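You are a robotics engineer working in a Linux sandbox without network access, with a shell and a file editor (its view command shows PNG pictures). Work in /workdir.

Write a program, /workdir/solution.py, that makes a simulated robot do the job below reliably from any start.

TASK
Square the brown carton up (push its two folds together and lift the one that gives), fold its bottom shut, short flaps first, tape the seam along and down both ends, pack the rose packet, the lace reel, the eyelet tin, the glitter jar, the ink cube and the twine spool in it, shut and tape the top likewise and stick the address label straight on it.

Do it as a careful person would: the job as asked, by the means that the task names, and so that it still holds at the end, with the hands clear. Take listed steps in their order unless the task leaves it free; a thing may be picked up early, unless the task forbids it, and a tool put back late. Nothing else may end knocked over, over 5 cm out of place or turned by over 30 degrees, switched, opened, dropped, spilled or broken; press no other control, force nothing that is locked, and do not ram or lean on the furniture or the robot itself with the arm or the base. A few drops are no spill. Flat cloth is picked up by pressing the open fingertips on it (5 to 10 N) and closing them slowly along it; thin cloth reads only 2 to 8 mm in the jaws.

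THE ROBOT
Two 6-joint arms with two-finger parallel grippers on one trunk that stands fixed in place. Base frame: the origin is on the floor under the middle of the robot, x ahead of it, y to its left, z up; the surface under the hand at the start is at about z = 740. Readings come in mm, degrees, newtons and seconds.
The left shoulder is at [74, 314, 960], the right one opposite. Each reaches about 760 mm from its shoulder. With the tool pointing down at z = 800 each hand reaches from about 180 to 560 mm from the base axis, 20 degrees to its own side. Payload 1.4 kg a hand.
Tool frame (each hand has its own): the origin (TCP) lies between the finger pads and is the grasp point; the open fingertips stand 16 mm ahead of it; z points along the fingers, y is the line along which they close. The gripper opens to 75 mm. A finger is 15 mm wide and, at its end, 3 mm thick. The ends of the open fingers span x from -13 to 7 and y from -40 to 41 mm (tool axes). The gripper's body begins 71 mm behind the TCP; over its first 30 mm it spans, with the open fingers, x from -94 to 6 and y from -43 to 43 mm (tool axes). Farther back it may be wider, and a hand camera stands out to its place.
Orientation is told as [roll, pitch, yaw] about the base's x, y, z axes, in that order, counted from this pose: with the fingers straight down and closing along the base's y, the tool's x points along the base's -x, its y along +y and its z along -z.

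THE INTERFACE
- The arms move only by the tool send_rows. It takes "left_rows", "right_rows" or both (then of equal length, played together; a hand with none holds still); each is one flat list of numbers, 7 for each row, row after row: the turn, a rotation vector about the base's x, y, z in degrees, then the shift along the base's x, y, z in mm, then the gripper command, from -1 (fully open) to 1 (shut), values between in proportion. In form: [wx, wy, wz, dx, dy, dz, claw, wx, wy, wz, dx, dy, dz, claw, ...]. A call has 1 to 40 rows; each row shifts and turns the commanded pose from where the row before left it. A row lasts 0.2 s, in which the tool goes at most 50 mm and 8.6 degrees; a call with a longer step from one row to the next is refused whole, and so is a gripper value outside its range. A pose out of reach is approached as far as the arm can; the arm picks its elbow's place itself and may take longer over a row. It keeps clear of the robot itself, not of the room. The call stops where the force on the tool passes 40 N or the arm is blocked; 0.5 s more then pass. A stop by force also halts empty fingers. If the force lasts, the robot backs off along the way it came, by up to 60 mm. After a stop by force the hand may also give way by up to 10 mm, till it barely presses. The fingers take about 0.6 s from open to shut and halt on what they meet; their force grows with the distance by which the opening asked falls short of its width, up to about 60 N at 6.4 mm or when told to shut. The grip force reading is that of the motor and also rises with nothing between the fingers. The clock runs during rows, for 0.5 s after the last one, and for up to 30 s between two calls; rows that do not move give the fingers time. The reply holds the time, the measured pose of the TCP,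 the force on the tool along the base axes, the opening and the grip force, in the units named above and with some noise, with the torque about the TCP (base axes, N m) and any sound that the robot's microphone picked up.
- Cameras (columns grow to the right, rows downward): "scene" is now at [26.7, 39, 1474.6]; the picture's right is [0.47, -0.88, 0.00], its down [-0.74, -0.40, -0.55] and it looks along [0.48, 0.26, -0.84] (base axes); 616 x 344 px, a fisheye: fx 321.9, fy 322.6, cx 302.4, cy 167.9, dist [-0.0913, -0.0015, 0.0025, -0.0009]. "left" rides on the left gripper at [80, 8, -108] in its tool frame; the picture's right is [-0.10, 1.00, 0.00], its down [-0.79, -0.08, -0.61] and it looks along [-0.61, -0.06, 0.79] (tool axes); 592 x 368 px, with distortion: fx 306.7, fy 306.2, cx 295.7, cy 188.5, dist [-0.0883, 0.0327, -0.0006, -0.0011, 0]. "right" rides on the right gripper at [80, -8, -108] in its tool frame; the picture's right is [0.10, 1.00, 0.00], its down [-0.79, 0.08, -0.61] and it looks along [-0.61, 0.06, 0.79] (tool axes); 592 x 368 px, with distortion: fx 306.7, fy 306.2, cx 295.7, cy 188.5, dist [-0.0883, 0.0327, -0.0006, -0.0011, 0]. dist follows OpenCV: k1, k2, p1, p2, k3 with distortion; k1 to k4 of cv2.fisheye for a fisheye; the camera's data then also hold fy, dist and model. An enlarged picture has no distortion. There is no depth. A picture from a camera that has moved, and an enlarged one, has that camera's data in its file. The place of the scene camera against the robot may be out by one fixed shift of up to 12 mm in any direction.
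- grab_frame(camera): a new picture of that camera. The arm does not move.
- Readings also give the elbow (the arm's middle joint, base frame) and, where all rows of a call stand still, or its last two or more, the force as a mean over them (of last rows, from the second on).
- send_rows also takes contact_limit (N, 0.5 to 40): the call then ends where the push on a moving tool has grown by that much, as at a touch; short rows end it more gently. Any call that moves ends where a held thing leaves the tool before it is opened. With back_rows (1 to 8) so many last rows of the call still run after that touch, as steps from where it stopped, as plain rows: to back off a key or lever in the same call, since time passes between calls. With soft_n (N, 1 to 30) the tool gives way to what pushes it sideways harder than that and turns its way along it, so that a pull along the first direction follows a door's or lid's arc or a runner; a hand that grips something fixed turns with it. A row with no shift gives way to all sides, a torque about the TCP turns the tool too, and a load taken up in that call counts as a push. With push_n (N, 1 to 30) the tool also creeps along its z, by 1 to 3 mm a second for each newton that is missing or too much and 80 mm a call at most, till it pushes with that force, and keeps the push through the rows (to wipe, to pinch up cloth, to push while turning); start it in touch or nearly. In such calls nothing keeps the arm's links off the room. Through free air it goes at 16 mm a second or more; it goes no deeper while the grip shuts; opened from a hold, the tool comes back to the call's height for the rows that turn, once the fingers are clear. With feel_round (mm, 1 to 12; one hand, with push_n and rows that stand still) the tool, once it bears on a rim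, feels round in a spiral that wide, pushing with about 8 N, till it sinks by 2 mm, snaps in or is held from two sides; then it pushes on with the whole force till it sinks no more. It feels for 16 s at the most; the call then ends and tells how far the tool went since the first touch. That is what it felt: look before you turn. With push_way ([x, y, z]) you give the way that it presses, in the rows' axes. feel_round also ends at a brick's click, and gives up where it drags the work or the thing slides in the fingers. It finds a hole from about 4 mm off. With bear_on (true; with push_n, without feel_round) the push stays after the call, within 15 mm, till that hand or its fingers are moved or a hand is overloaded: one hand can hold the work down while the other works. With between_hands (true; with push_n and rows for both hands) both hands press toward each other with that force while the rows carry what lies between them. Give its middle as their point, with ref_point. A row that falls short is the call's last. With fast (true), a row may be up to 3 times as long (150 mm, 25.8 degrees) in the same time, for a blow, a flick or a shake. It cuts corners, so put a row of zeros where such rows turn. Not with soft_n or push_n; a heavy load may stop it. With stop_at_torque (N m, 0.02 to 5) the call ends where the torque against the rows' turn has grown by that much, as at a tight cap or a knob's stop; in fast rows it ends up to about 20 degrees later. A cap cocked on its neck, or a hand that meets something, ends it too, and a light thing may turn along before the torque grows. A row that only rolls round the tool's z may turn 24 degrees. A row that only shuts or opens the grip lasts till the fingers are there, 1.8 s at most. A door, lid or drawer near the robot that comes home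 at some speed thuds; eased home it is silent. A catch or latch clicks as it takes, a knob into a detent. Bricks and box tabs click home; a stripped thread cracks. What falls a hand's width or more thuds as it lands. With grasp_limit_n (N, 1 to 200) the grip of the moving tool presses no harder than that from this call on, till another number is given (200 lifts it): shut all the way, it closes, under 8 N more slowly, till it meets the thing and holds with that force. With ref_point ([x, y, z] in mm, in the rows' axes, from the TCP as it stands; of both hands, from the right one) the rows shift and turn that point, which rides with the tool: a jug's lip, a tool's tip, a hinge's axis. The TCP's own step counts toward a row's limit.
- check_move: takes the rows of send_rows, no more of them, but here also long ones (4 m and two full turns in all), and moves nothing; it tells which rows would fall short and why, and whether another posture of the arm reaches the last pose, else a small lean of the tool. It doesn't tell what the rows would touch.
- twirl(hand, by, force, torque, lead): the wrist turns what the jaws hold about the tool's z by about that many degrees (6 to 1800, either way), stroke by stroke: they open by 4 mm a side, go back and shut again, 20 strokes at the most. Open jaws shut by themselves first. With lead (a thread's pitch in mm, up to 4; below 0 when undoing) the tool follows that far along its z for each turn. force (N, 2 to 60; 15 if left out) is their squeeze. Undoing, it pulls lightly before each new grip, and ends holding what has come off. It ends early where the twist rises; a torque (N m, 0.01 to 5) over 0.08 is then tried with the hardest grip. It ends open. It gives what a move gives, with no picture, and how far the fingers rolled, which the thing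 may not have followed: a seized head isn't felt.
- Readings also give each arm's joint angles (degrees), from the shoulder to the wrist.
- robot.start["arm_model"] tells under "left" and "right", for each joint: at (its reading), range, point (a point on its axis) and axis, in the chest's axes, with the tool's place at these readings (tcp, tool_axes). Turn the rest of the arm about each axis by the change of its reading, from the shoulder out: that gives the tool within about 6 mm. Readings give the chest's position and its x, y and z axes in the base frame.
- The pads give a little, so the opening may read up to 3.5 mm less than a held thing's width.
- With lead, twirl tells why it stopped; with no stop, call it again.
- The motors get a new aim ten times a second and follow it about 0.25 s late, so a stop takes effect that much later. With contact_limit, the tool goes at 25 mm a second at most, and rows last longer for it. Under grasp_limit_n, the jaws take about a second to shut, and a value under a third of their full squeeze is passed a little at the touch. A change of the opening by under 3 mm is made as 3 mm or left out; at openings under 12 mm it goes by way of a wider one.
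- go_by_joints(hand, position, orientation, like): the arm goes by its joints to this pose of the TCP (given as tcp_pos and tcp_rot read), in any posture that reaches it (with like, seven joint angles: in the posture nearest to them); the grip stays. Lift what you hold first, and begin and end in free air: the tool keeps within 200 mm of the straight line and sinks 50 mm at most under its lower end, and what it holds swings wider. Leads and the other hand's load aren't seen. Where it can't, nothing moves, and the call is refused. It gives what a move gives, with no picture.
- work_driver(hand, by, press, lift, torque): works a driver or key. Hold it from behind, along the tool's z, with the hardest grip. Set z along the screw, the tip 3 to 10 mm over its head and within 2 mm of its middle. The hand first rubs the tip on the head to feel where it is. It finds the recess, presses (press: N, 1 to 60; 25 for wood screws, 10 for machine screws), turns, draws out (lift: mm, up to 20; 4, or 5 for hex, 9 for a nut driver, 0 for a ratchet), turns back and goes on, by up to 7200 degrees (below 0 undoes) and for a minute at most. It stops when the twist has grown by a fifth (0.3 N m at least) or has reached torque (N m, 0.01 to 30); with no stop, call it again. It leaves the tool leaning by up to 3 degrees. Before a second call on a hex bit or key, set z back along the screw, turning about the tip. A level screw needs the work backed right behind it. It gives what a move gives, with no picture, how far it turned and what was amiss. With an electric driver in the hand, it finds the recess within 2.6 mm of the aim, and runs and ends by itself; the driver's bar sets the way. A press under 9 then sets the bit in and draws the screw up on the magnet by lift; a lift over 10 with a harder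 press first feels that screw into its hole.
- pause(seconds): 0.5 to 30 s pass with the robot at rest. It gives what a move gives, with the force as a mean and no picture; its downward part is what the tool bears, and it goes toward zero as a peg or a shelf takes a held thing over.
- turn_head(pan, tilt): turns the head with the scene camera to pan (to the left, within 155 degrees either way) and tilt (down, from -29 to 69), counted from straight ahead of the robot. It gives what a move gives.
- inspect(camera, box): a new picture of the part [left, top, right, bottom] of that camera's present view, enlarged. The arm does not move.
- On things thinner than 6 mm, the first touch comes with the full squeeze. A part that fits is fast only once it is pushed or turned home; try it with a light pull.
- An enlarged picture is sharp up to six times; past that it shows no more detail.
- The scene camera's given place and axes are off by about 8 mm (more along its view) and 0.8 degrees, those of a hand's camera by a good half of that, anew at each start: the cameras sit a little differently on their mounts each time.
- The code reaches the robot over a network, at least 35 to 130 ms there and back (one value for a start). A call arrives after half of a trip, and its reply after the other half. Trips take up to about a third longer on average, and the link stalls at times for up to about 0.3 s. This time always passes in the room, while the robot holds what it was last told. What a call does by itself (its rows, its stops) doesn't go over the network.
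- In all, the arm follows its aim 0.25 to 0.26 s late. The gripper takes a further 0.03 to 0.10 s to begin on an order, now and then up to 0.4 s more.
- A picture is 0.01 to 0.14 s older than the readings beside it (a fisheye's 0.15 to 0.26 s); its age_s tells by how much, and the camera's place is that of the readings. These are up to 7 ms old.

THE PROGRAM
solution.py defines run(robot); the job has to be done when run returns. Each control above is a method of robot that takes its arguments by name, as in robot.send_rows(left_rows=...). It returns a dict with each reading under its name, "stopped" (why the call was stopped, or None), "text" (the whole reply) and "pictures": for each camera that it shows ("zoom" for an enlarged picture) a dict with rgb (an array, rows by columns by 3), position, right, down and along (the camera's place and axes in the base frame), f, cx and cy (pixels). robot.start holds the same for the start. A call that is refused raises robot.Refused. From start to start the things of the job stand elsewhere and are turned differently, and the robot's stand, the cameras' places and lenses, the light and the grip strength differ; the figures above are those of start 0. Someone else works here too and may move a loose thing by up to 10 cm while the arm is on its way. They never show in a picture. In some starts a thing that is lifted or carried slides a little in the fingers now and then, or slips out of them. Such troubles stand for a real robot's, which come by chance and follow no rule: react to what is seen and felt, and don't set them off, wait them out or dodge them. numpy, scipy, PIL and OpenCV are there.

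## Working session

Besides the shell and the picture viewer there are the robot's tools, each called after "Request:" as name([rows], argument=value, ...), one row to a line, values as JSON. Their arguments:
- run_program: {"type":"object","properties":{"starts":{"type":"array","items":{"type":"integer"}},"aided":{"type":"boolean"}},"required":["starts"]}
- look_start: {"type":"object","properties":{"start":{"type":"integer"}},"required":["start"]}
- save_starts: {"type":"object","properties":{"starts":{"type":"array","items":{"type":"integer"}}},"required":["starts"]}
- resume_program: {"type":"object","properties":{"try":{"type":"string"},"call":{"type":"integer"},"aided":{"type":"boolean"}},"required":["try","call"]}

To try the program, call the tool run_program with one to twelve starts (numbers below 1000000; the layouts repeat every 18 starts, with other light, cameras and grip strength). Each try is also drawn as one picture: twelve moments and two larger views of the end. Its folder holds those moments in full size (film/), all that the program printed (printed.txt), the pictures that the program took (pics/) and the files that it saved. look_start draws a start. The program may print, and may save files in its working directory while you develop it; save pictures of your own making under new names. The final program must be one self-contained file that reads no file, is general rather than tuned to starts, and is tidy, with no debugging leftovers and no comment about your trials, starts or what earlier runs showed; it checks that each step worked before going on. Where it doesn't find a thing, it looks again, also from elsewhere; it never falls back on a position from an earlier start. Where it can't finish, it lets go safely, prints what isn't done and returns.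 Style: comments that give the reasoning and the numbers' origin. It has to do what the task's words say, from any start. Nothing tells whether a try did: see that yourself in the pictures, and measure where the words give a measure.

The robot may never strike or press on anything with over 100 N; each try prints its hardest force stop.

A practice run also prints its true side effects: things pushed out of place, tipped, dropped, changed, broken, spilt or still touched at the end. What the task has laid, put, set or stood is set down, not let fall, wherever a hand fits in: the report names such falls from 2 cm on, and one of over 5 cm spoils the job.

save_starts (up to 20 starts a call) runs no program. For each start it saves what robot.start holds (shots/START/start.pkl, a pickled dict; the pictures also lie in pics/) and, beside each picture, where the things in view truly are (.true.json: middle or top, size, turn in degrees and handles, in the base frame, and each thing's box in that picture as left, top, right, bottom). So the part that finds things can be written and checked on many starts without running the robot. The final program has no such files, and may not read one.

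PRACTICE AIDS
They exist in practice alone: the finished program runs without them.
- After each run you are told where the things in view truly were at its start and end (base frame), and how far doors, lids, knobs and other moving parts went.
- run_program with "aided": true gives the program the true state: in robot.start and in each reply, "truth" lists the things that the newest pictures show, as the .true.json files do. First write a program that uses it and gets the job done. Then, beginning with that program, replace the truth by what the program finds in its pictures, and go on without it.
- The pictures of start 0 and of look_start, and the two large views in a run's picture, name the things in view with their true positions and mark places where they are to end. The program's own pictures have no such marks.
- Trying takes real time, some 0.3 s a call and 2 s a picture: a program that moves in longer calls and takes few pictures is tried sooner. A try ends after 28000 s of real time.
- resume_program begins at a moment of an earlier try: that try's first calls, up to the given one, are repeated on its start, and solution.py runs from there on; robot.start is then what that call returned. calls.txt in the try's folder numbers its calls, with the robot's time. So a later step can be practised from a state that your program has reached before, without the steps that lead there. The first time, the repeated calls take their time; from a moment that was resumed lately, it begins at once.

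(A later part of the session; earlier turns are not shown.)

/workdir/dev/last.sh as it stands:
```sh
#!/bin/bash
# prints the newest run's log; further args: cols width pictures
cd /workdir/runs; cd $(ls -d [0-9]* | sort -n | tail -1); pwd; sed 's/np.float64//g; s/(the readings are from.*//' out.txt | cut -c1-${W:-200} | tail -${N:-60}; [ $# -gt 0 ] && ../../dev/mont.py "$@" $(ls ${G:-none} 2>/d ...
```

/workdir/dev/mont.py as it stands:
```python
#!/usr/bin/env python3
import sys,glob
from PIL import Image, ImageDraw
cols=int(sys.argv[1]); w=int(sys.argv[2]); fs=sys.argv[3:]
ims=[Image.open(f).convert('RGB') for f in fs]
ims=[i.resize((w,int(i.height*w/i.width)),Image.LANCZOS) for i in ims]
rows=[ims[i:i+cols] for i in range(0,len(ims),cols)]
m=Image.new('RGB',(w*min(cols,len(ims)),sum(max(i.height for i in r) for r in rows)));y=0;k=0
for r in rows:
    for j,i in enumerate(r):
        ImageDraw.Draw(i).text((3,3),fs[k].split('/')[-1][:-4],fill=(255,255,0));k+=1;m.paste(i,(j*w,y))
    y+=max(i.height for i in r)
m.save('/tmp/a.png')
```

Request:
resume_program(try="041_start0", call=324, aided=true)

```text
start 0: the program ran to its end; ended at 502 s after 56 calls; force stops 2, the hardest at 42 N; side effects: none; picture: runs/042_start0/film.png
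truly, at the start (base frame, mm): brown carton middle [405.0, 35.0, 742.0], turned -90.0 degrees; rose packet middle [387.0, 220.0, 757.0], turned 75.0 degrees; brown carton inside top [360.0, 35.0, 828.0], turned -90.0 degrees; lace reel middle [267.0, 219.0, 753.0], turned 16.0 degrees; eyelet tin middle [332.0, 386.0, 753.0], turned 11.0 degrees; glitter jar middle [620.0, 325.0, 759.0], turned 45.0 degrees; ink cube middle [603.0, 218.0, 752.0], turned 109.0 degrees; twine spool middle [607.0, 117.0, 759.0], turned -140.0 degrees; address label middle [640.0, -180.0, 815.0], turned -90.0 degrees; brown carton back bottom flap middle [311.0, -135.0, 752.0], turned to 0.0 degrees (shut 90.0, open 0.0); brown carton front bottom flap middle [311.0, 35.0, 742.0], turned to 0.0 degrees (shut 90.0, open 0.0); brown carton left bottom flap middle [315.0, 70.0, 749.0], turned to 0.0 degrees (shut 90.0, open 0.0); brown carton back wall middle [405.0, -135.0, 752.0], turned to 178.0 degrees (shut 90.0, open 0.0); brown carton left wall middle [405.0, 70.0, 749.0], turned to 2.0 degrees (shut 90.0, open 0.0); brown carton back top flap middle [499.0, -135.0, 752.0], turned to 0.0 degrees (shut 90.0, open 0.0); second stapler arm middle [417.0, 485.0, 781.0], turned to -0.0 degrees (shut 0.0, open 9.0)
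truly, at the end (base frame, mm): brown carton middle [459.0, -80.0, 876.0], turned 3.0 degrees; rose packet middle [364.0, 318.0, 757.0], turned 100.0 degrees; brown carton inside top [455.0, 6.0, 921.0], turned 3.0 degrees; lace reel middle [267.0, 219.0, 753.0], turned 16.0 degrees; eyelet tin middle [332.0, 386.0, 753.0], turned 11.0 degrees; glitter jar middle [620.0, 325.0, 759.0], turned 45.0 degrees; ink cube middle [603.0, 218.0, 752.0], turned 109.0 degrees; twine spool middle [607.0, 117.0, 759.0], turned -140.0 degrees; address label middle [640.0, -180.0, 815.0], turned -90.0 degrees; brown carton back wall middle [457.0, 93.0, 876.0], turned to 92.1 degrees (shut 90.0, open 0.0); brown carton back top flap middle [457.0, 92.0, 783.0], turned to 1.6 degrees (shut 90.0, open 0.0); brown carton front top flap middle [459.0, -79.0, 783.0], turned to 1.5 degrees (shut 90.0, open 0.0); brown carton back bottom flap middle [459.0, 50.0, 927.0], turned to 90.4 degrees (shut 90.0, open 0.0); brown carton front bottom flap middle [457.0, -37.0, 927.0], turned to 90.3 degrees (shut 90.0, open 0.0); brown carton left bottom flap middle [379.0, 1.0, 918.0], turned to 97.3 degrees (shut 90.0, open 0.0); brown carton left wall middle [336.0, 1.0, 876.0], turned to 87.9 degrees (shut 90.0, open 0.0)
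truly, parts that move: brown carton back bottom flap turns from 90 (shut) to 0 (open) degrees: 0 at the start, 0 to 90.5 on the way, 90.4 at the end; brown carton front bottom flap turns from 90 (shut) to 0 (open) degrees: 0 at the start, 0 to 90.5 on the way, 90.3 at the end; brown carton left bottom flap turns from 90 (shut) to 0 (open) degrees: 0 at the start, 0 to 98.3 on the way, 97.3 at the end; brown carton back wall turns from 90 (shut) to 0 (open) degrees: 178 at the start, 92.1 to 178 on the way, 92.1 at the end; brown carton left wall turns from 90 (shut) to 0 (open) degrees: 2 at the start, 2 to 87.9 on the way, 87.9 at the end; brown carton back top flap turns from 90 (shut) to 0 (open) degrees: 0 at the start, -1.1 to 6.3 on the way, 1.6 at the end; second stapler arm turns from 0 (shut) to 9 (open) degrees: -0 at the start, -0 to -0 on the way, -0 at the end; brown carton left top flap turns from 90 (shut) to 0 (open) degrees: -0 at the start, -0 to -0 on the way, 0 at the end
```

```bash
cd /workdir; N=90 W=230 G='c0.png d02.png d04.png d06.png e0.png c1.png d13.png d16.png e1.png' dev/last.sh 3 560
```

```text
/workdir/runs/042_start0
[386.    4.5   0. ] [ 1. -0.  0.]
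gun [303.0, -330.0, 769.0] [[279.0, -422.0, 769.0]] 65.0 0 [740.0, 798.0]
a0 t450 [380.0, -82.0, 876.0] -2.0 90 fbf=90.4 bbf=90.5 lbf=98.1 rbf=98.9 | l [386.5 126.9 876.9] e [-1.4  6.  -0.4] F [0.1, -0.7, -0.5] w 74.5 | r [ 379.9 -104.5  886.3] e [0.1 7.2 8.9] F [0.0, -1.3, 3.3] w 74.8
b0 t452 [391.0, -76.0, 876.0] -1.0 90 fbf=90.4 bbf=90.5 lbf=98.1 rbf=98.8 | l [390.4  99.3 876.8] e [ 3.6  8.4 -0.6] F [-4.8, 19.7, 8.1] w 74.2 | r [389.6 -80.2 885.5] e [8.7 1.6 8.2] F [-2.3, -19.5, 5.4] w 74.5
c0 t453 [392.0, -76.0, 876.0] -2.0 90 fbf=90.4 bbf=90.5 lbf=98.1 rbf=98.8 | l [390.7  98.8 877.2] e [ 8.8 10.6 -2.8] F [0.4, 21.1, 2.8] w 74.2 | r [389.4 -80.  886. ] e [13.2 -1.2  5.9] F [-2.8, -20.4, 6.9] w 74.5
d00 t455 [406.0, -79.0, 888.0] 0.0 90 fbf=90.4 bbf=90.5 lbf=98.1 rbf=98.8 | l [401.7  95.5 891. ] e [ 8.8 12.1 -9.1] F [-0.2, 14.1, -3.1] w 74.5 | r [404.9 -84.  898.7] e [12.  -0.6 -1.3] F [-0.4, -12.6, -4.9] w 74.8
d01 t457 [400.0, -79.0, 877.0] 3.0 90 bbf=90.5 fbf=90.4 lbf=97.6 rbf=98.5
d02 t458 [400.0, -78.0, 878.0] 3.0 90 bbf=90.5 fbf=90.4 lbf=97.6 rbf=98.5
d03 t460 [398.0, -80.0, 876.0] 3.0 90 bbf=90.5 fbf=90.4 lbf=97.6 rbf=98.5 | l [396.4  87.  941.6] e [-1.4  3.6 -0.8] F [-2.3, -1.7, -0.9] w 74.5 | r [400.2 -77.2 949.6] e [2.4 6.2 7.2] F [-2.9, -0.2, -0.4] w 74.8
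d04 t462 [398.0, -79.0, 876.0] 3.0 90 bbf=90.4 fbf=90.3 rbf=98.5 lbf=97.6 rw=87.9
d05 t464 [405.0, -82.0, 876.0] 3.0 90 bbf=90.4 fbf=90.3 rbf=98.4 lbf=97.5 rw=87.9 ftf=2.4
  stopped: stopped in row 3 (left hand): the force on the tool passed its limit at 42 N 
d06 t466 [411.0, -82.0, 876.0] 3.0 90 fbf=90.3 bbf=90.4 rbf=98.4 lbf=97.5 rw=87.9 ftf=2.1 | l [419.3  83.9 953.7] e [0. 0. 0.] F [0.5, 2.3, 3.5] w 74.2 | r [421.3 -75.3 956.8] e [0. 0. 0.] F [0.1, -0.4, 2.7] w 74.5
  stopped: stopped in row 21 (left hand): the force on the tool passed its limit at 41 N 
e0 t477 [417.0, -102.0, 876.0] 3.0 90 fbf=90.3 bbf=90.4 lbf=97.4
{'name': 'brown carton', 'centre': [417.0, -102.0, 876.0], 'size': [240.0, 101.0, 4.0], 'yaw': 3.0, 'tilt': 90, 'foot_top_z': [826.0, 927.0]}
a1 t480 [417.0, -102.0, 876.0] 3.0 90 fbf=90.3 lbf=97.4 bbf=90.4 | l [374.8 115.6 853. ] e [ -3.   -0.8 -12.3] F [-0.4, 1.8, 2.8] w 74.5 | r [ 376.  -116.7  853.5] e [ -1.9  -0.3 -11.8] F [1.5, -1.0, 2.7] w 74.8
b1 t483 [410.0, -85.0, 876.0] 1.0 90 fbf=90.3 bbf=90.4 lbf=97.4 rbf=98.2 | l [380.   90.6 847.5] e [  2.2   4.1 -17.9] F [-0.6, 7.3, -1.0] w 74.5 | r [382.3 -90.8 848.3] e [  4.5  -4.3 -17.1] F [-1.2, -8.0, 0.6] w 74.8
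c1 t484 [410.0, -85.0, 876.0] 1.0 90 fbf=90.3 bbf=90.4 lbf=97.4 rbf=98.2 | l [379.5  89.9 846.7] e [  6.5   6.3 -21.3] F [-0.6, 9.9, -1.4] w 74.5 | r [381.5 -90.4 847.9] e [  8.5  -6.8 -20.1] F [-0.6, -12.0, -1.6] w 74.8
d10 t485 [420.0, -85.0, 885.0] 1.0 89 fbf=90.3 bbf=90.4 lbf=97.4 | l [399.   89.9 866. ] e [  6.1   6.5 -22. ] F [0.2, 9.1, 2.1] w 74.5 | r [402.1 -90.8 865.9] e [  9.2  -7.3 -22.1] F [-0.1, -10.4, -3.0] w 74.8
d11 t487 [448.0, -85.0, 902.0] 1.0 89 fbf=90.3 bbf=90.4 lbf=97.4
d12 t489 [457.0, -84.0, 906.0] 1.0 89 fbf=90.3 bbf=90.4 lbf=97.4
d13 t490 [467.0, -86.0, 909.0] 1.0 89 fbf=90.3 lbf=97.4 bbf=90.4 | l [395.2  89.5 898.9] e [ -2.7   6.  -23.5] F [1.5, 12.1, 0.0] w 74.5 | r [396.6 -92.5 899.2] e [ -1.2  -9.  -23.2] F [-1.9, -10.1, -0.7] w 74.8
d14 t492 [468.0, -85.0, 911.0] 1.0 89 fbf=90.3 bbf=90.4
d15 t495 [470.0, -75.0, 896.0] 3.0 93 fbf=90.3 bbf=90.4 lbf=97.4
d16 t497 [474.0, -63.0, 900.0] 5.0 96 btf=5.1 fbf=90.3 lbf=97.4 bbf=90.4 | l [391.5  92.  795.6] e [-11.4   8.6 -22. ] F [-4.4, 11.4, 3.2] w 74.2 | r [403.6 -83.7 824.2] e [ 0.7 -0.3  6.6] F [2.3, -9.0, 18.9] w 74.8
e1 t502 [459.0, -80.0, 876.0] 3.0 90 bbf=90.4 fbf=90.3 lbf=97.3
{'name': 'brown carton', 'centre': [459.0, -80.0, 876.0], 'size': [240.0, 101.0, 4.0], 'yaw': 3.0, 'tilt': 90, 'foot_top_z': [826.0, 927.0]}
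```

View /tmp/a.png

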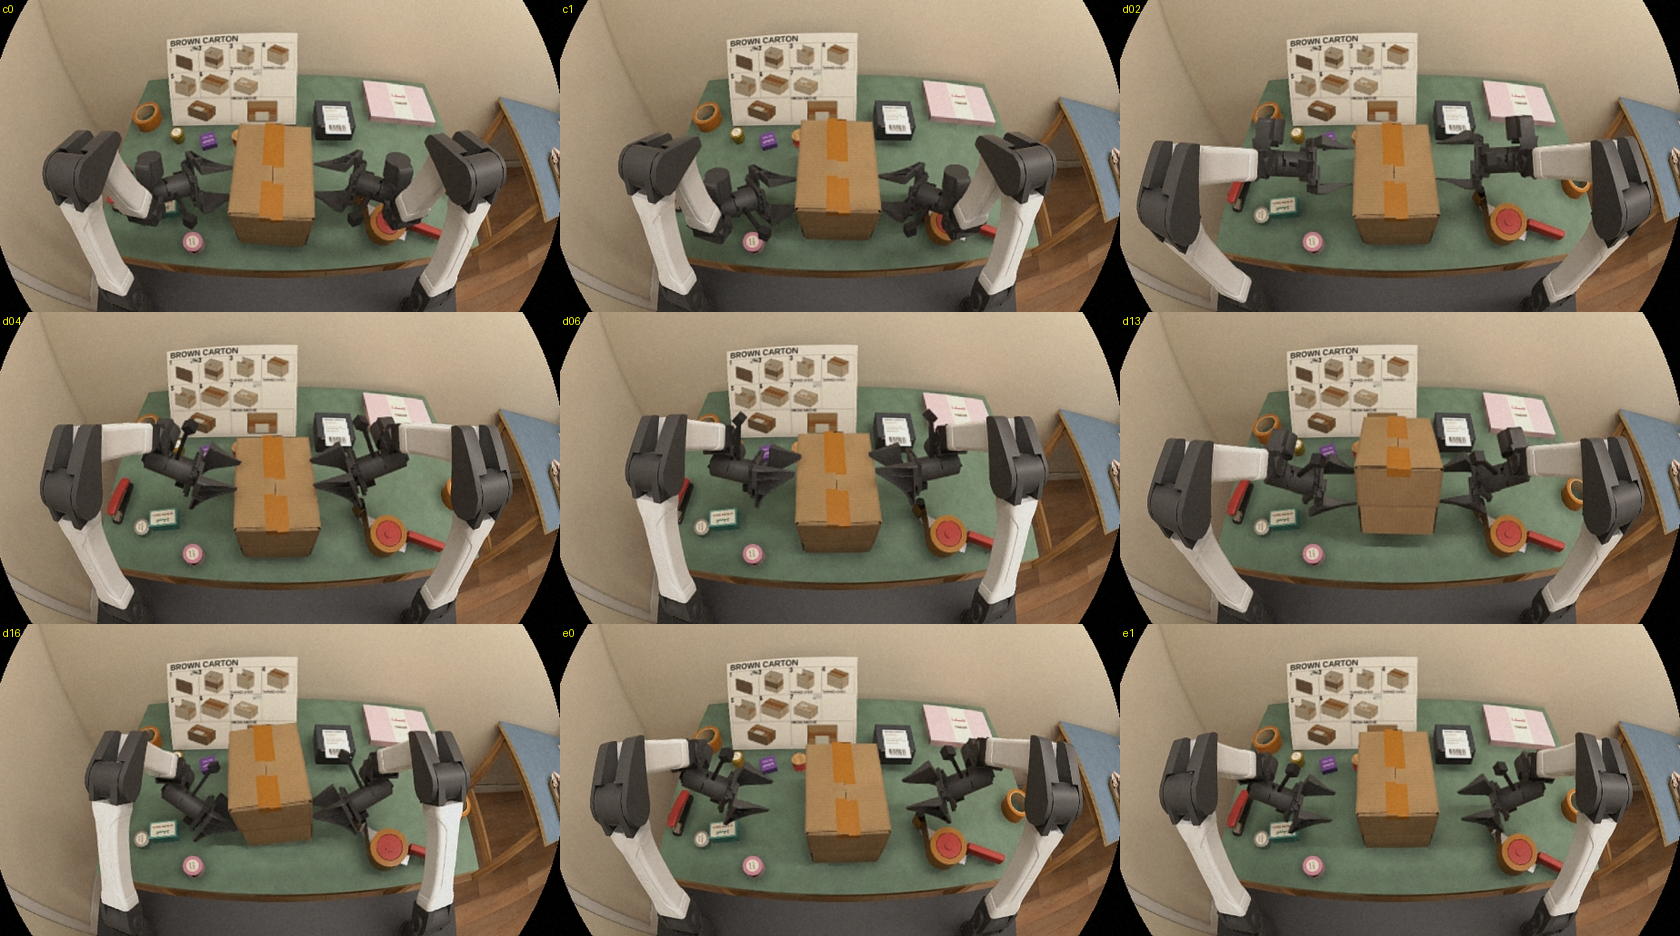

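```bash
cd /workdir; ls dev; ls runs | tail -5
```

```text
ba0.py
ba1.py
ba2.py
ba3.py
base.py
bodyfit.py
cal0.py
cal1.py
cal2.py
e1.py
e10.py
e11.py
e12.py
e13.py
e14.py
e15.py
e16.py
e17.py
e18.py
e19.py
e2.py
e20.py
e21.py
e22.py
e23.py
e24.py
e3.py
e4.py
e5.py
e6.py
e7.py
e8.py
e9.py
last.sh
mk.sh
mont.py
038_start0
039_start0
040_start0
041_start0
042_start0
```

```bash
cd /workdir/dev; cat base.py
```

```text
import numpy as np, json, pickle, cv2, time
from scipy.spatial.transform import Rotation as Rot
np.set_printoptions(precision=1,suppress=True,linewidth=170)
A=lambda *v: np.array(v,float)
EX,EY,EZ=np.eye(3)
DOWN=np.diag([-1.,1,-1])
def rot(axis,deg):
    axis=np.asarray(axis,float); return Rot.from_rotvec(axis/np.linalg.norm(axis)*np.radians(deg)).as_matrix()
def rvec(R): return np.degrees(Rot.from_matrix(R).as_rotvec())
def from_rvec(v): return Rot.from_rotvec(np.radians(v)).as_matrix()
def rpy(r,p,y): return Rot.from_euler('xyz',[r,p,y],degrees=True).as_matrix()@DOWN
def to_rpy(R): return Rot.from_matrix(R@DOWN).as_euler('xyz',degrees=True)
def unit(v): v=np.asarray(v,float); return v/np.linalg.norm(v)
def frame(z,x=None,y=None):
    z=unit(z)
    if x is not None:
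        x=unit(x-np.dot(x,z)*z); y=np.cross(z,x)
    else:
        y=unit(y-np.dot(y,z)*z); x=np.cross(y,z)
    return np.c_[x,y,z]
SIDE={'left':1,'right':-1}
LO=A(-148,-88,2,-88,2,-118); HI=A(173,118,175,88,178,118)
Q0=A(0,0,90,0,90,0)
TOOL0=np.array([[0,0,1.],[0,1,0],[-1,0,0]])
def chain(h,q):
    s=SIDE[h]
    P=np.array([[60,300*s,919],[80,300*s,960],[80,300*s,1224],[325,300*s,1284],[399,300*s,1284],[434,300*s,1284],[565.3,300*s,1240]],float)
    X=np.array([[0,0,-s],[0,1,0],[0,1,0],[0,1,0],[0,0,s],[-s,0,0]],float)
    R=np.eye(3); p=P[0]; pts=[];axes=[];Rs=[]
    for i in range(6):
        pts.append(p); axes.append(R@X[i])
        R=R@rot(X[i],q[i]-Q0[i]); Rs.append(R); p=p+R@(P[i+1]-P[i])
    return p,R@TOOL0,np.array(pts),np.array(axes),Rs
def fk(h,q): return chain(h,q)[:2]
def ik(h,p,R):
    s=SIDE[h]
    W=p-166.3*R[:,2]-44*R[:,0]-A(60,300*s,960)
    a=np.arctan2(W[1],W[0]); Rz=rot(EZ,np.degrees(a)); z=Rz.T@R[:,2]
    psi=np.arcsin(np.clip(z[1],-1,1)); phi=np.arctan2(-z[2],z[0])
    if phi<-np.pi/2: phi+=2*np.pi
    u=np.hypot(W[0],W[1])-20-74*np.cos(phi); v=W[2]+74*np.sin(phi)
    l1,l2=264.,np.hypot(245,60); b=np.arctan2(60,245)
    c=(u*u+v*v-l1*l1-l2*l2)/(2*l1*l2)
    e=np.arccos(np.clip(c,-1,1))
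    q2=np.arctan2(u,v)-np.arctan2(l2*np.sin(e),l1+l2*np.cos(e)); q3=e+b
    q4=phi-q2-(q3-np.pi/2)
    M=(Rz@rot(EY,np.degrees(phi))@rot(EZ,np.degrees(psi))).T@R@TOOL0.T
    q6=np.arctan2(M[2,1],M[1,1])
    q=np.degrees(A(-s*a,q2,q3,q4,np.pi/2+s*psi,-s*q6))
    margin=min((q-LO).min(),(HI-q).min(),(l1+l2-np.hypot(u,v))*0.5)
    return q,margin
def six(j): j=np.array(j,float); return np.delete(j,2)

class Bot:
    def __init__(s,robot):
        s.r=robot; s.last=robot.start; s.truth=robot.start.get('truth')
        s.cmd={h:s.pose(h) for h in SIDE}
        s.claw={h:(1-2*s.last[h+'_gripper_width']/75) for h in SIDE}
        for h in SIDE:
            if s.last[h+'_grasp_force']>3: s.claw[h]=1.
            s.claw[h]=float(np.clip(s.claw[h],-1,1))
        s.log=[]
    def pose(s,h): return np.array(s.last[h+'_tcp_pos']),rpy(*s.last[h+'_tcp_rot'])
    def q(s,h): return six(s.last[h+'_joint angles'])
    def take(s,r):
        if 'clock' in r: s.last=r
        for l in r.get('text','').split('\n'):
            if 'heard' in l: print('  !',l[:200])
        if r.get('truth'): s.truth=r['truth']
        return r
    def T(s,name):
        for t in s.truth:
            if t['name']==name: return t
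    def show(s,tag='',hands=SIDE):
        for h in hands:
            p,R=s.pose(h)
            print(tag,'t%.0f'%s.last['clock'],h[0],p,to_rpy(R),'err',p-s.cmd[h][0],rvec(R@s.cmd[h][1].T),'F',s.last[h+'_wrist_force'],'w',s.last[h+'_gripper_width'],s.last[h+'_grasp_force'],s.last['stopped'] or '')
    def play(s,paths,**kw):
        "paths: hand -> list of (p,R,claw)"
        n=max(len(v) for v in paths.values())
        for i0 in range(0,n,40):
            args={}
            for h,v in paths.items():
                v=v+[v[-1]]*(n-len(v)); rows=[]; p0,R0=s.cmd[h]
                for p,R,c in v[i0:i0+40]:
                    rows+=[*rvec(R@R0.T),*(p-p0),c]; p0,R0=p,R
                args[h+'_rows']=[round(float(x),3) for x in rows]; s.cmd[h]=(p0,R0); s.claw[h]=c
            r=s.take(s.r.send_rows(**args,**kw))
            for l in r['text'].split('\n'):
                if 'out of reach' in l: print('  !',l[:200])
            if r['stopped'] or 'out of reach' in r['text']:
                print('  stopped:',r['stopped'])
                for h in paths: s.cmd[h]=s.pose(h)
                return False
        return True
    def line(s,h,p=None,R=None,claw=None,step=30,turn=6,start=None,n=None):
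        p0,R0=start or s.cmd[h]
        p=p0 if p is None else np.array(p,float); R=R0 if R is None else R
        claw=s.claw[h] if claw is None else claw
        v=rvec(R@R0.T); n=n or int(max(1,np.ceil(np.linalg.norm(p-p0)/step),np.ceil(np.linalg.norm(v)/turn)))
        return [(p0+(p-p0)*t,from_rvec(v*t)@R0,claw) for t in np.arange(1,n+1)/n]
    def swing(s,h,p,R,claw=None,step=35,turn=7):
        q0,_=ik(h,*s.cmd[h]); q1,m=ik(h,np.array(p,float),R)
        if m<0: print('  unreachable',h,p,q1,m)
        claw=s.claw[h] if claw is None else claw
        P=[fk(h,q0+(q1-q0)*t) for t in np.linspace(0,1,11)]
        n=int(max(1,np.ceil(10*max(max(np.linalg.norm(a[0]-b[0])/step,np.linalg.norm(rvec(a[1]@b[1].T))/turn) for a,b in zip(P,P[1:])))))
        return [(*fk(h,q0+(q1-q0)*t),claw) for t in np.arange(1,n+1)/n]
    def go(s,h,p=None,R=None,claw=None,step=30,turn=6,**kw): return s.play({h:s.line(h,p,R,claw,step,turn)},**kw)
    def jgo(s,h,p,R,claw=None,**kw): return s.play({h:s.swing(h,p,R,claw)},**kw)
    def by(s,h,d,**kw): return s.go(h,s.cmd[h][0]+np.array(d,float),**kw)
    def grip(s,h,c,n=4,**kw): return s.play({h:[(*s.cmd[h],c)]*n},**kw)
    def pic(s,cam,box=None,tag=None):
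        r=s.take(s.r.inspect(camera=cam,box=[int(b) for b in box]) if box is not None else s.r.grab_frame(camera=cam))
        p=r['pictures']['zoom' if box is not None else cam]
        s.log.append(dict(cam=cam,tag=tag,pic=p,q={h:s.q(h) for h in SIDE},truth=r.get('truth'),last={k:v for k,v in s.last.items() if k not in('pictures','truth','text')}))
        if tag: cv2.imwrite(tag+'.png',p['rgb'][...,::-1])
        return p
    def save(s,name='log.pkl'): pickle.dump(s.log,open(name,'wb'))
    def head(s,pan,tilt): s.take(s.r.turn_head(pan=pan,tilt=tilt))
    def zoom(s,P,size,cam='scene',tag=None,ref=None):
        c=ref or s.pic(cam); P=np.array(P,float); u=project(c,P[None])[0]; w=size/2*c['f']/np.linalg.norm(P-c['position'])
        H,W=c['rgb'].shape[:2]
        return s.pic(cam,[max(0,u[0]-w),max(0,u[1]-w),min(W,u[0]+w),min(H,u[1]+w)],tag)
def project(c,P):
    X=(np.asarray(P,float)-c['position'])@np.c_[c['right'],c['down'],c['along']]
    x=X[...,0]/X[...,2];y=X[...,1]/X[...,2]; r2=x*x+y*y
    if c.get('model')=='fisheye':
        k=c['dist'];r=np.sqrt(r2)+1e-12;t=np.arctan(r);g=t*(1+k[0]*t**2+k[1]*t**4+k[2]*t**6+k[3]*t**8)/r;x,y=x*g,y*g
    elif 'dist' in c:
        k=c['dist'];g=1+k[0]*r2+k[1]*r2**2+k[4]*r2**3
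        x,y=x*g+2*k[2]*x*y+k[3]*(r2+2*x*x),y*g+k[2]*(r2+2*y*y)+2*k[3]*x*y
    return np.stack([c['cx']+c['f']*x,c['cy']+c.get('fy',c['f'])*y],-1)
def normed(c,uv):
    uv=np.asarray(uv,float).reshape(-1,1,2)
    K=np.array([[c['f'],0,c['cx']],[0,c.get('fy',c['f']),c['cy']],[0,0,1]])
    if c.get('model')=='fisheye': n=cv2.fisheye.undistortPoints(uv,K,np.array(c['dist'],float))
    else: n=cv2.undistortPointsIter(uv,K,np.array(c.get('dist',[0]*5),float),None,None,(3,30,1e-9))
    return n.reshape(-1,2)
def rays(c,uv):
    n=normed(c,uv); return np.c_[n,np.ones(len(n))]@np.array([c['right'],c['down'],c['along']])
def on_plane(c,uv,z):
    d=rays(c,uv); return c['position']+d*((z-c['position'][2])/d[:,2])[:,None]
def look_pose(h,cam_pos,target,up=EZ,roll=0):
    s=SIDE[h]
    C=np.array([[-.1*s,1,0],[-.79,-.08*s,-.61],[-.61,-.06*s,.79]]).T
    U,_,V=np.linalg.svd(C);C=U@V
    al=unit(np.array(target,float)-cam_pos)
    out=unit(A(cam_pos[0]-60,cam_pos[1]-300*s,0))
    dn=unit(out+EZ*1.0-np.dot(out+EZ*1.0,al)*al); dn=rot(al,roll)@dn
    R=np.c_[np.cross(dn,al),dn,al]@C.T
    return np.array(cam_pos,float)-R@A(80,8*s,-108),R
```

```bash
cd /workdir/dev; cat cal0.py; cat mk.sh last.sh
```

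```text
def tau(h,q,load=0,at=None):
    p,Rt,P,Ax,Rs=chain(h,q)
    ms=[(1,1.47,(P[1]+P[2])/2),(2,.98,(P[2]+P[3])/2),(3,.47,(P[3]+P[4])/2),(4,.4,P[4]*.3+P[5]*.7),(5,.8,p-100*Rt[:,2]-35*Rt[:,0])]
    return np.array([sum(np.dot(Ax[i],np.cross(c-P[i],-9.81*m*EZ))/1000 for k,m,c in ms if k>=i) for i in range(6)])
WARN=[0]
OFF={'left':A(-0.07,0.07,-1.38,-0.33,-0.4,-0.88),'right':A(-0.26,0.83,-1.81,1.46,0.74,-0.28)}
SAG={'left':A(0,.04,.13,.45,.48,0),'right':A(0,0,.13,.58,.16,0)}
def to_true(h,p,R):
    q,_=ik(h,p,R); return fk(h,q+OFF[h]+SAG[h]*tau(h,q))
def to_read(h,p,R):
    q,m=ik(h,p,R); 
    if m<-1 and time.time()-WARN[0]>1: print('  unreachable',h,p,q,m); WARN[0]=time.time()
    return fk(h,q-OFF[h]-SAG[h]*tau(h,q))
class CBot(Bot):
    def __init__(s,robot):
        Bot.__init__(s,robot); s.tc={h:to_true(h,*s.cmd[h]) for h in SIDE}
    def tplay(s,paths,**kw):
        ok=s.play({h:[(*to_read(h,p,R),c) for p,R,c in v] for h,v in paths.items()},**kw)
        for h,v in paths.items(): s.tc[h]=v[-1][:2] if ok else s.tp(h)
        return ok
    def tp(s,h): return to_true(h,*s.pose(h))
    def tl(s,h,tip=None,R=None,claw=None,step=30,turn=6,start=None,n=None):
        p0,R0=start or s.tc[h]; R=R0 if R is None else R
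        tip=p0+16*R0[:,2] if tip is None else np.array(tip,float)
        return [(p-16*r[:,2],r,c) for p,r,c in s.line(h,tip,R,claw,step,turn,(p0+16*R0[:,2],R0),n)]
    def ts(s,h,tip,R,claw=None):
        return [(*to_true(h,p,r),c) for p,r,c in s.swing(h,*to_read(h,np.array(tip,float)-16*R[:,2],R),claw)]
    def tgo(s,h,tip=None,R=None,claw=None,step=30,turn=6,**kw): return s.tplay({h:s.tl(h,tip,R,claw,step,turn)},**kw)
    def tj(s,h,tip,R,claw=None,**kw): return s.tplay({h:s.ts(h,tip,R,claw)},**kw)
    def tip(s,h): p,R=s.tp(h); return p+16*R[:,2]
    def ctip(s,h): p,R=s.tc[h]; return p+16*R[:,2]
    def tby(s,h,d,**kw): return s.tgo(h,s.ctip(h)+np.array(d,float),**kw)
    def st(s,tag='',hands=(),pic=False):
        if pic: s.pic('scene',tag=tag)
        else: s.take(s.r.grab_frame(camera='scene'))
        c=s.T('brown carton'); o=[tag,'t%.0f'%s.last['clock']]
        if c: o+=[c['centre'],c['yaw'],c['tilt']]
        o+=[''.join(w[0] for w in t['name'].split()[2:])+'=%g'%t['now'] for t in s.truth if t['name'].startswith('brown carton') and 'now' in t and (abs(t['now'])>2) and t['name'][13:] not in ('back wall','left wall')]
        for h in hands: o+=['|',h[0],s.tip(h),'e',s.tip(h)-s.ctip(h),'F',s.last[h+'_wrist_force'],'w',s.last[h+'_gripper_width']]
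        print(*o)
PARK={h:fk(h,A(-65,0,85,80,90,0)) for h in SIDE}
def park(b,hands=SIDE):
    b.play({h:b.swing(h,*PARK[h]) for h in hands})
    for h in hands: b.tc[h]=to_true(h,*b.cmd[h])

import builtins
_out=open('out.txt','w')
def print(*a,**k): builtins.print(*a,file=_out,flush=True)
def jac(h,q,pt):
    p,R,P,Ax,_=chain(h,q)
    return np.array([np.r_[np.cross(Ax[i],pt-P[i])/1000,Ax[i]] for i in range(6)]).T
GIVE=A(.1,.1,.15,2.6,3.8,5)
def loaded(h,tip,R,F,claw=1):
    "true-frame command that rests at tip,R while the tip exerts F"
    q,m=ik(h,tip-16*R[:,2],R)
    if m<0: print('  unreachable',h,tip,q)
    return (*fk(h,q+GIVE*(jac(h,q,tip)[:3].T@np.array(F,float))),claw)
def lgo(b,goals,step=8,**kw):
    return b.tplay({h:[(p,R,g[2]) for p,R,_ in b.line(h,g[0],g[1],None,step,3,b.tc[h])] for h,g in goals.items()},**kw)
def tilt(b,h): return to_rpy(b.tp(h)[1])
def exact(b,h,tip,R=None,tol=1.,**kw):
    tip=np.array(tip,float); b.tgo(h,tip,R,**kw)
    for _ in range(3):
        e=b.tip(h)-tip
        if np.abs(e).max()<tol: break
        b.tby(h,-e*.9)
def cframe(b):
    c=b.T('brown carton'); a=np.radians(c['yaw']); U=A(np.cos(a),np.sin(a),0); V=np.cross(EZ,U); O=A(*c['centre'][:2],0)
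    return lambda u,v,z: O+u*U+v*V+z*EZ
def stand(b):
    "centre, long-axis yaw of the standing carton from the truth"
    b.take(b.r.grab_frame(camera='scene')); c=b.T('brown carton'); a=np.radians(c['yaw']); U=A(np.cos(a),np.sin(a),0)
    w=b.T('brown carton back wall')
    if w: C=(A(*c['centre'])+w['centre'])/2
    else: C=A(*c['centre'])+86.7*np.cross(EZ,U)*(1 if c['centre'][2]>850 else -1)
    return C*[1,1,0],U
def gun_tool(beta,flip): be=np.radians(beta); return frame(A(np.sin(be),0,-np.cos(be)),x=-EX*flip)
SEEN={'red tape gun':dict(handles=[[330,-449,769]],yaw=10)}
def gun(b):
    for cam in ('scene','right','left'):
        b.take(b.r.grab_frame(camera=cam)); t=b.T('red tape gun')
        if t: SEEN['red tape gun']=t; print('gun',t['centre'],t['handles'],t['yaw'],t['tilt'],t['foot_top_z']); break
    t=SEEN['red tape gun']; return A(*t['handles'][0]),rot(EZ,t['yaw'])
def leaned(yaw,t):
    "tool leaning t deg toward heading yaw, camera underneath"
    d=rot(EZ,yaw)@EX; t=np.radians(t); return frame(d*np.sin(t)-EZ*np.cos(t),x=-d)
class Gun:
    "gun in the right hand; rel = (origin, axes) in the tool frame"
    ROLLER=A(234,-33,0); COM=A(125,10,-5)
    def __init__(s,b,rel): s.b=b; s.o,s.M=rel
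    def now(s): p,R=s.b.tp('right'); return p+R@s.o,R@s.M
    def roller(s): O,G=s.now(); return O+G@s.ROLLER
    def cmd(s,roller,e,psi,F=(0,0,0)):
        G=rot(EZ,psi)@rot(EY,e)@rot(EX,90); O=roller-G@s.ROLLER; R=G@s.M.T; p=O-R@s.o
        q,m=ik('right',p,R)
        if m<0: print('  unreachable gun',q)
        t=jac('right',q,roller)[:3].T@np.array(F,float)+jac('right',q,O+G@s.COM)[:3].T@A(0,0,4.8)
        return (*fk('right',q+GIVE*t),1)
    def show(s,tag):
        O,G=s.now(); print('   ',tag,'roller',s.roller(),'e %.1f'%np.degrees(np.arcsin(-G[2,0])),'g3',G[:,2]*57.3,'F',s.b.last['right_wrist_force'],'w',s.b.last['right_gripper_width'])
Rk=rpy(0.8,22.6,-115.6); pk,Rk=to_true('right',A(318.5,-356.2,770.7),Rk)
REL=(Rk.T@(A(299,-395,769)-pk),Rk.T@rot(EZ,64))
class Stroke:
    def __init__(s,b,rel,C,U,top):
        s.b=b; s.g=Gun(b,rel); s.C=C+top*EZ; s.U=U; s.N=np.cross(EZ,U); s.psi=np.degrees(np.arctan2(U[1],U[0])); s.dn=0; s.w=np.zeros(3); s.ref=b.pic('scene'); s.hold=None; s.share=.7
    def P(s,a,z): return s.C+a*s.U+z*EZ
    def to(s,a,z,e,F=(0,0),tag=None,step=6,gain=.6,tilt=0):
        b=s.b; r=s.P(a,z); p,R,_=s.g.cmd(r,e,s.psi,F[0]*s.U+F[1]*EZ); M=from_rvec(s.w+tilt*s.U)
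        goal={'right':(r+M@(p-r)+s.dn*s.N,M@R,1)}
        if s.hold: goal['left']=loaded('left',s.hold[0],s.hold[1],-s.hold[2]*EZ-F[0]*s.U*s.share,s.hold[3])
        n=max(len(b.line(h,g[0],g[1],None,step,3,b.tc[h])) for h,g in goal.items())
        b.tplay({h:[(p,R,g[2]) for p,R,_ in b.line(h,g[0],g[1],start=b.tc[h],n=n)] for h,g in goal.items()})
        O,G=s.g.now(); d=s.g.roller()-s.C; err=np.degrees(np.cross(G[:,2],-s.N))+tilt*s.U; s.w+=gain*err; s.dn-=gain*(d@s.N)
        print('   %6.1f %5.1f %2d %-9s-> s %6.1f z %5.1f n %4.1f e %4.1f'%(a,z,e,F,d@s.U,d[2],d@s.N,np.degrees(np.arcsin(-G[2,0]))),'tilt',err[[0,2]],'F',b.last['right_wrist_force'],*(('L',b.tip('left')-s.hold[0],b.last['left_wrist_force']) if s.hold else ()))
        if tag: b.zoom(s.g.roller()+[0,0,10],260,tag=tag,ref=s.ref)
def far_look(b,C,z,tag):
    R=frame(rot(EY,-20)@-EZ,x=rot(EZ,63)@EX); b.tj('left',A(C[0]+150,170,1000),R,-1); b.tgo('left',A(C[0]+200,C[1]+150,z),R); b.pic('left',tag=tag); b.tgo('left',A(C[0]+150,170,1000))
def sq(h,c,N,ph,out=0,al=32):
    s=SIDE[h]; a=np.radians(al); U=np.cross(N,EZ); d=rot(N,ph)@U
    R=frame(-s*N*np.cos(a)+d*np.sin(a),x=-s*N); return c+s*(88+out)*N+3*R[:,0],R
def sql(b,c,N,ph,F,step=8,out=0):
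    goal={h:loaded(h,*sq(h,c,N,ph,out),-SIDE[h]*F*N,-1) for h in SIDE}
    n=max(len(b.line(h,g[0],g[1],None,step,4,b.tc[h])) for h,g in goal.items())
    return b.tplay({h:[(p,R,g[2]) for p,R,_ in b.line(h,g[0],g[1],start=b.tc[h],n=n)] for h,g in goal.items()})
#!/bin/bash
# usage: mk.sh file... : joins the base and the given parts into solution.py
cd /workdir/dev; cat base.py "$@" > ../solution.py; python3 -m py_compile ../solution.py
#!/bin/bash
# prints the newest run's log; further args: cols width pictures
cd /workdir/runs; cd $(ls -d [0-9]* | sort -n | tail -1); pwd; sed 's/np.float64//g; s/(the readings are from.*//' out.txt | cut -c1-${W:-200} | tail -${N:-60}; [ $# -gt 0 ] && ../../dev/mont.py "$@" $(ls ${G:-none} 2>/dev/null)
```

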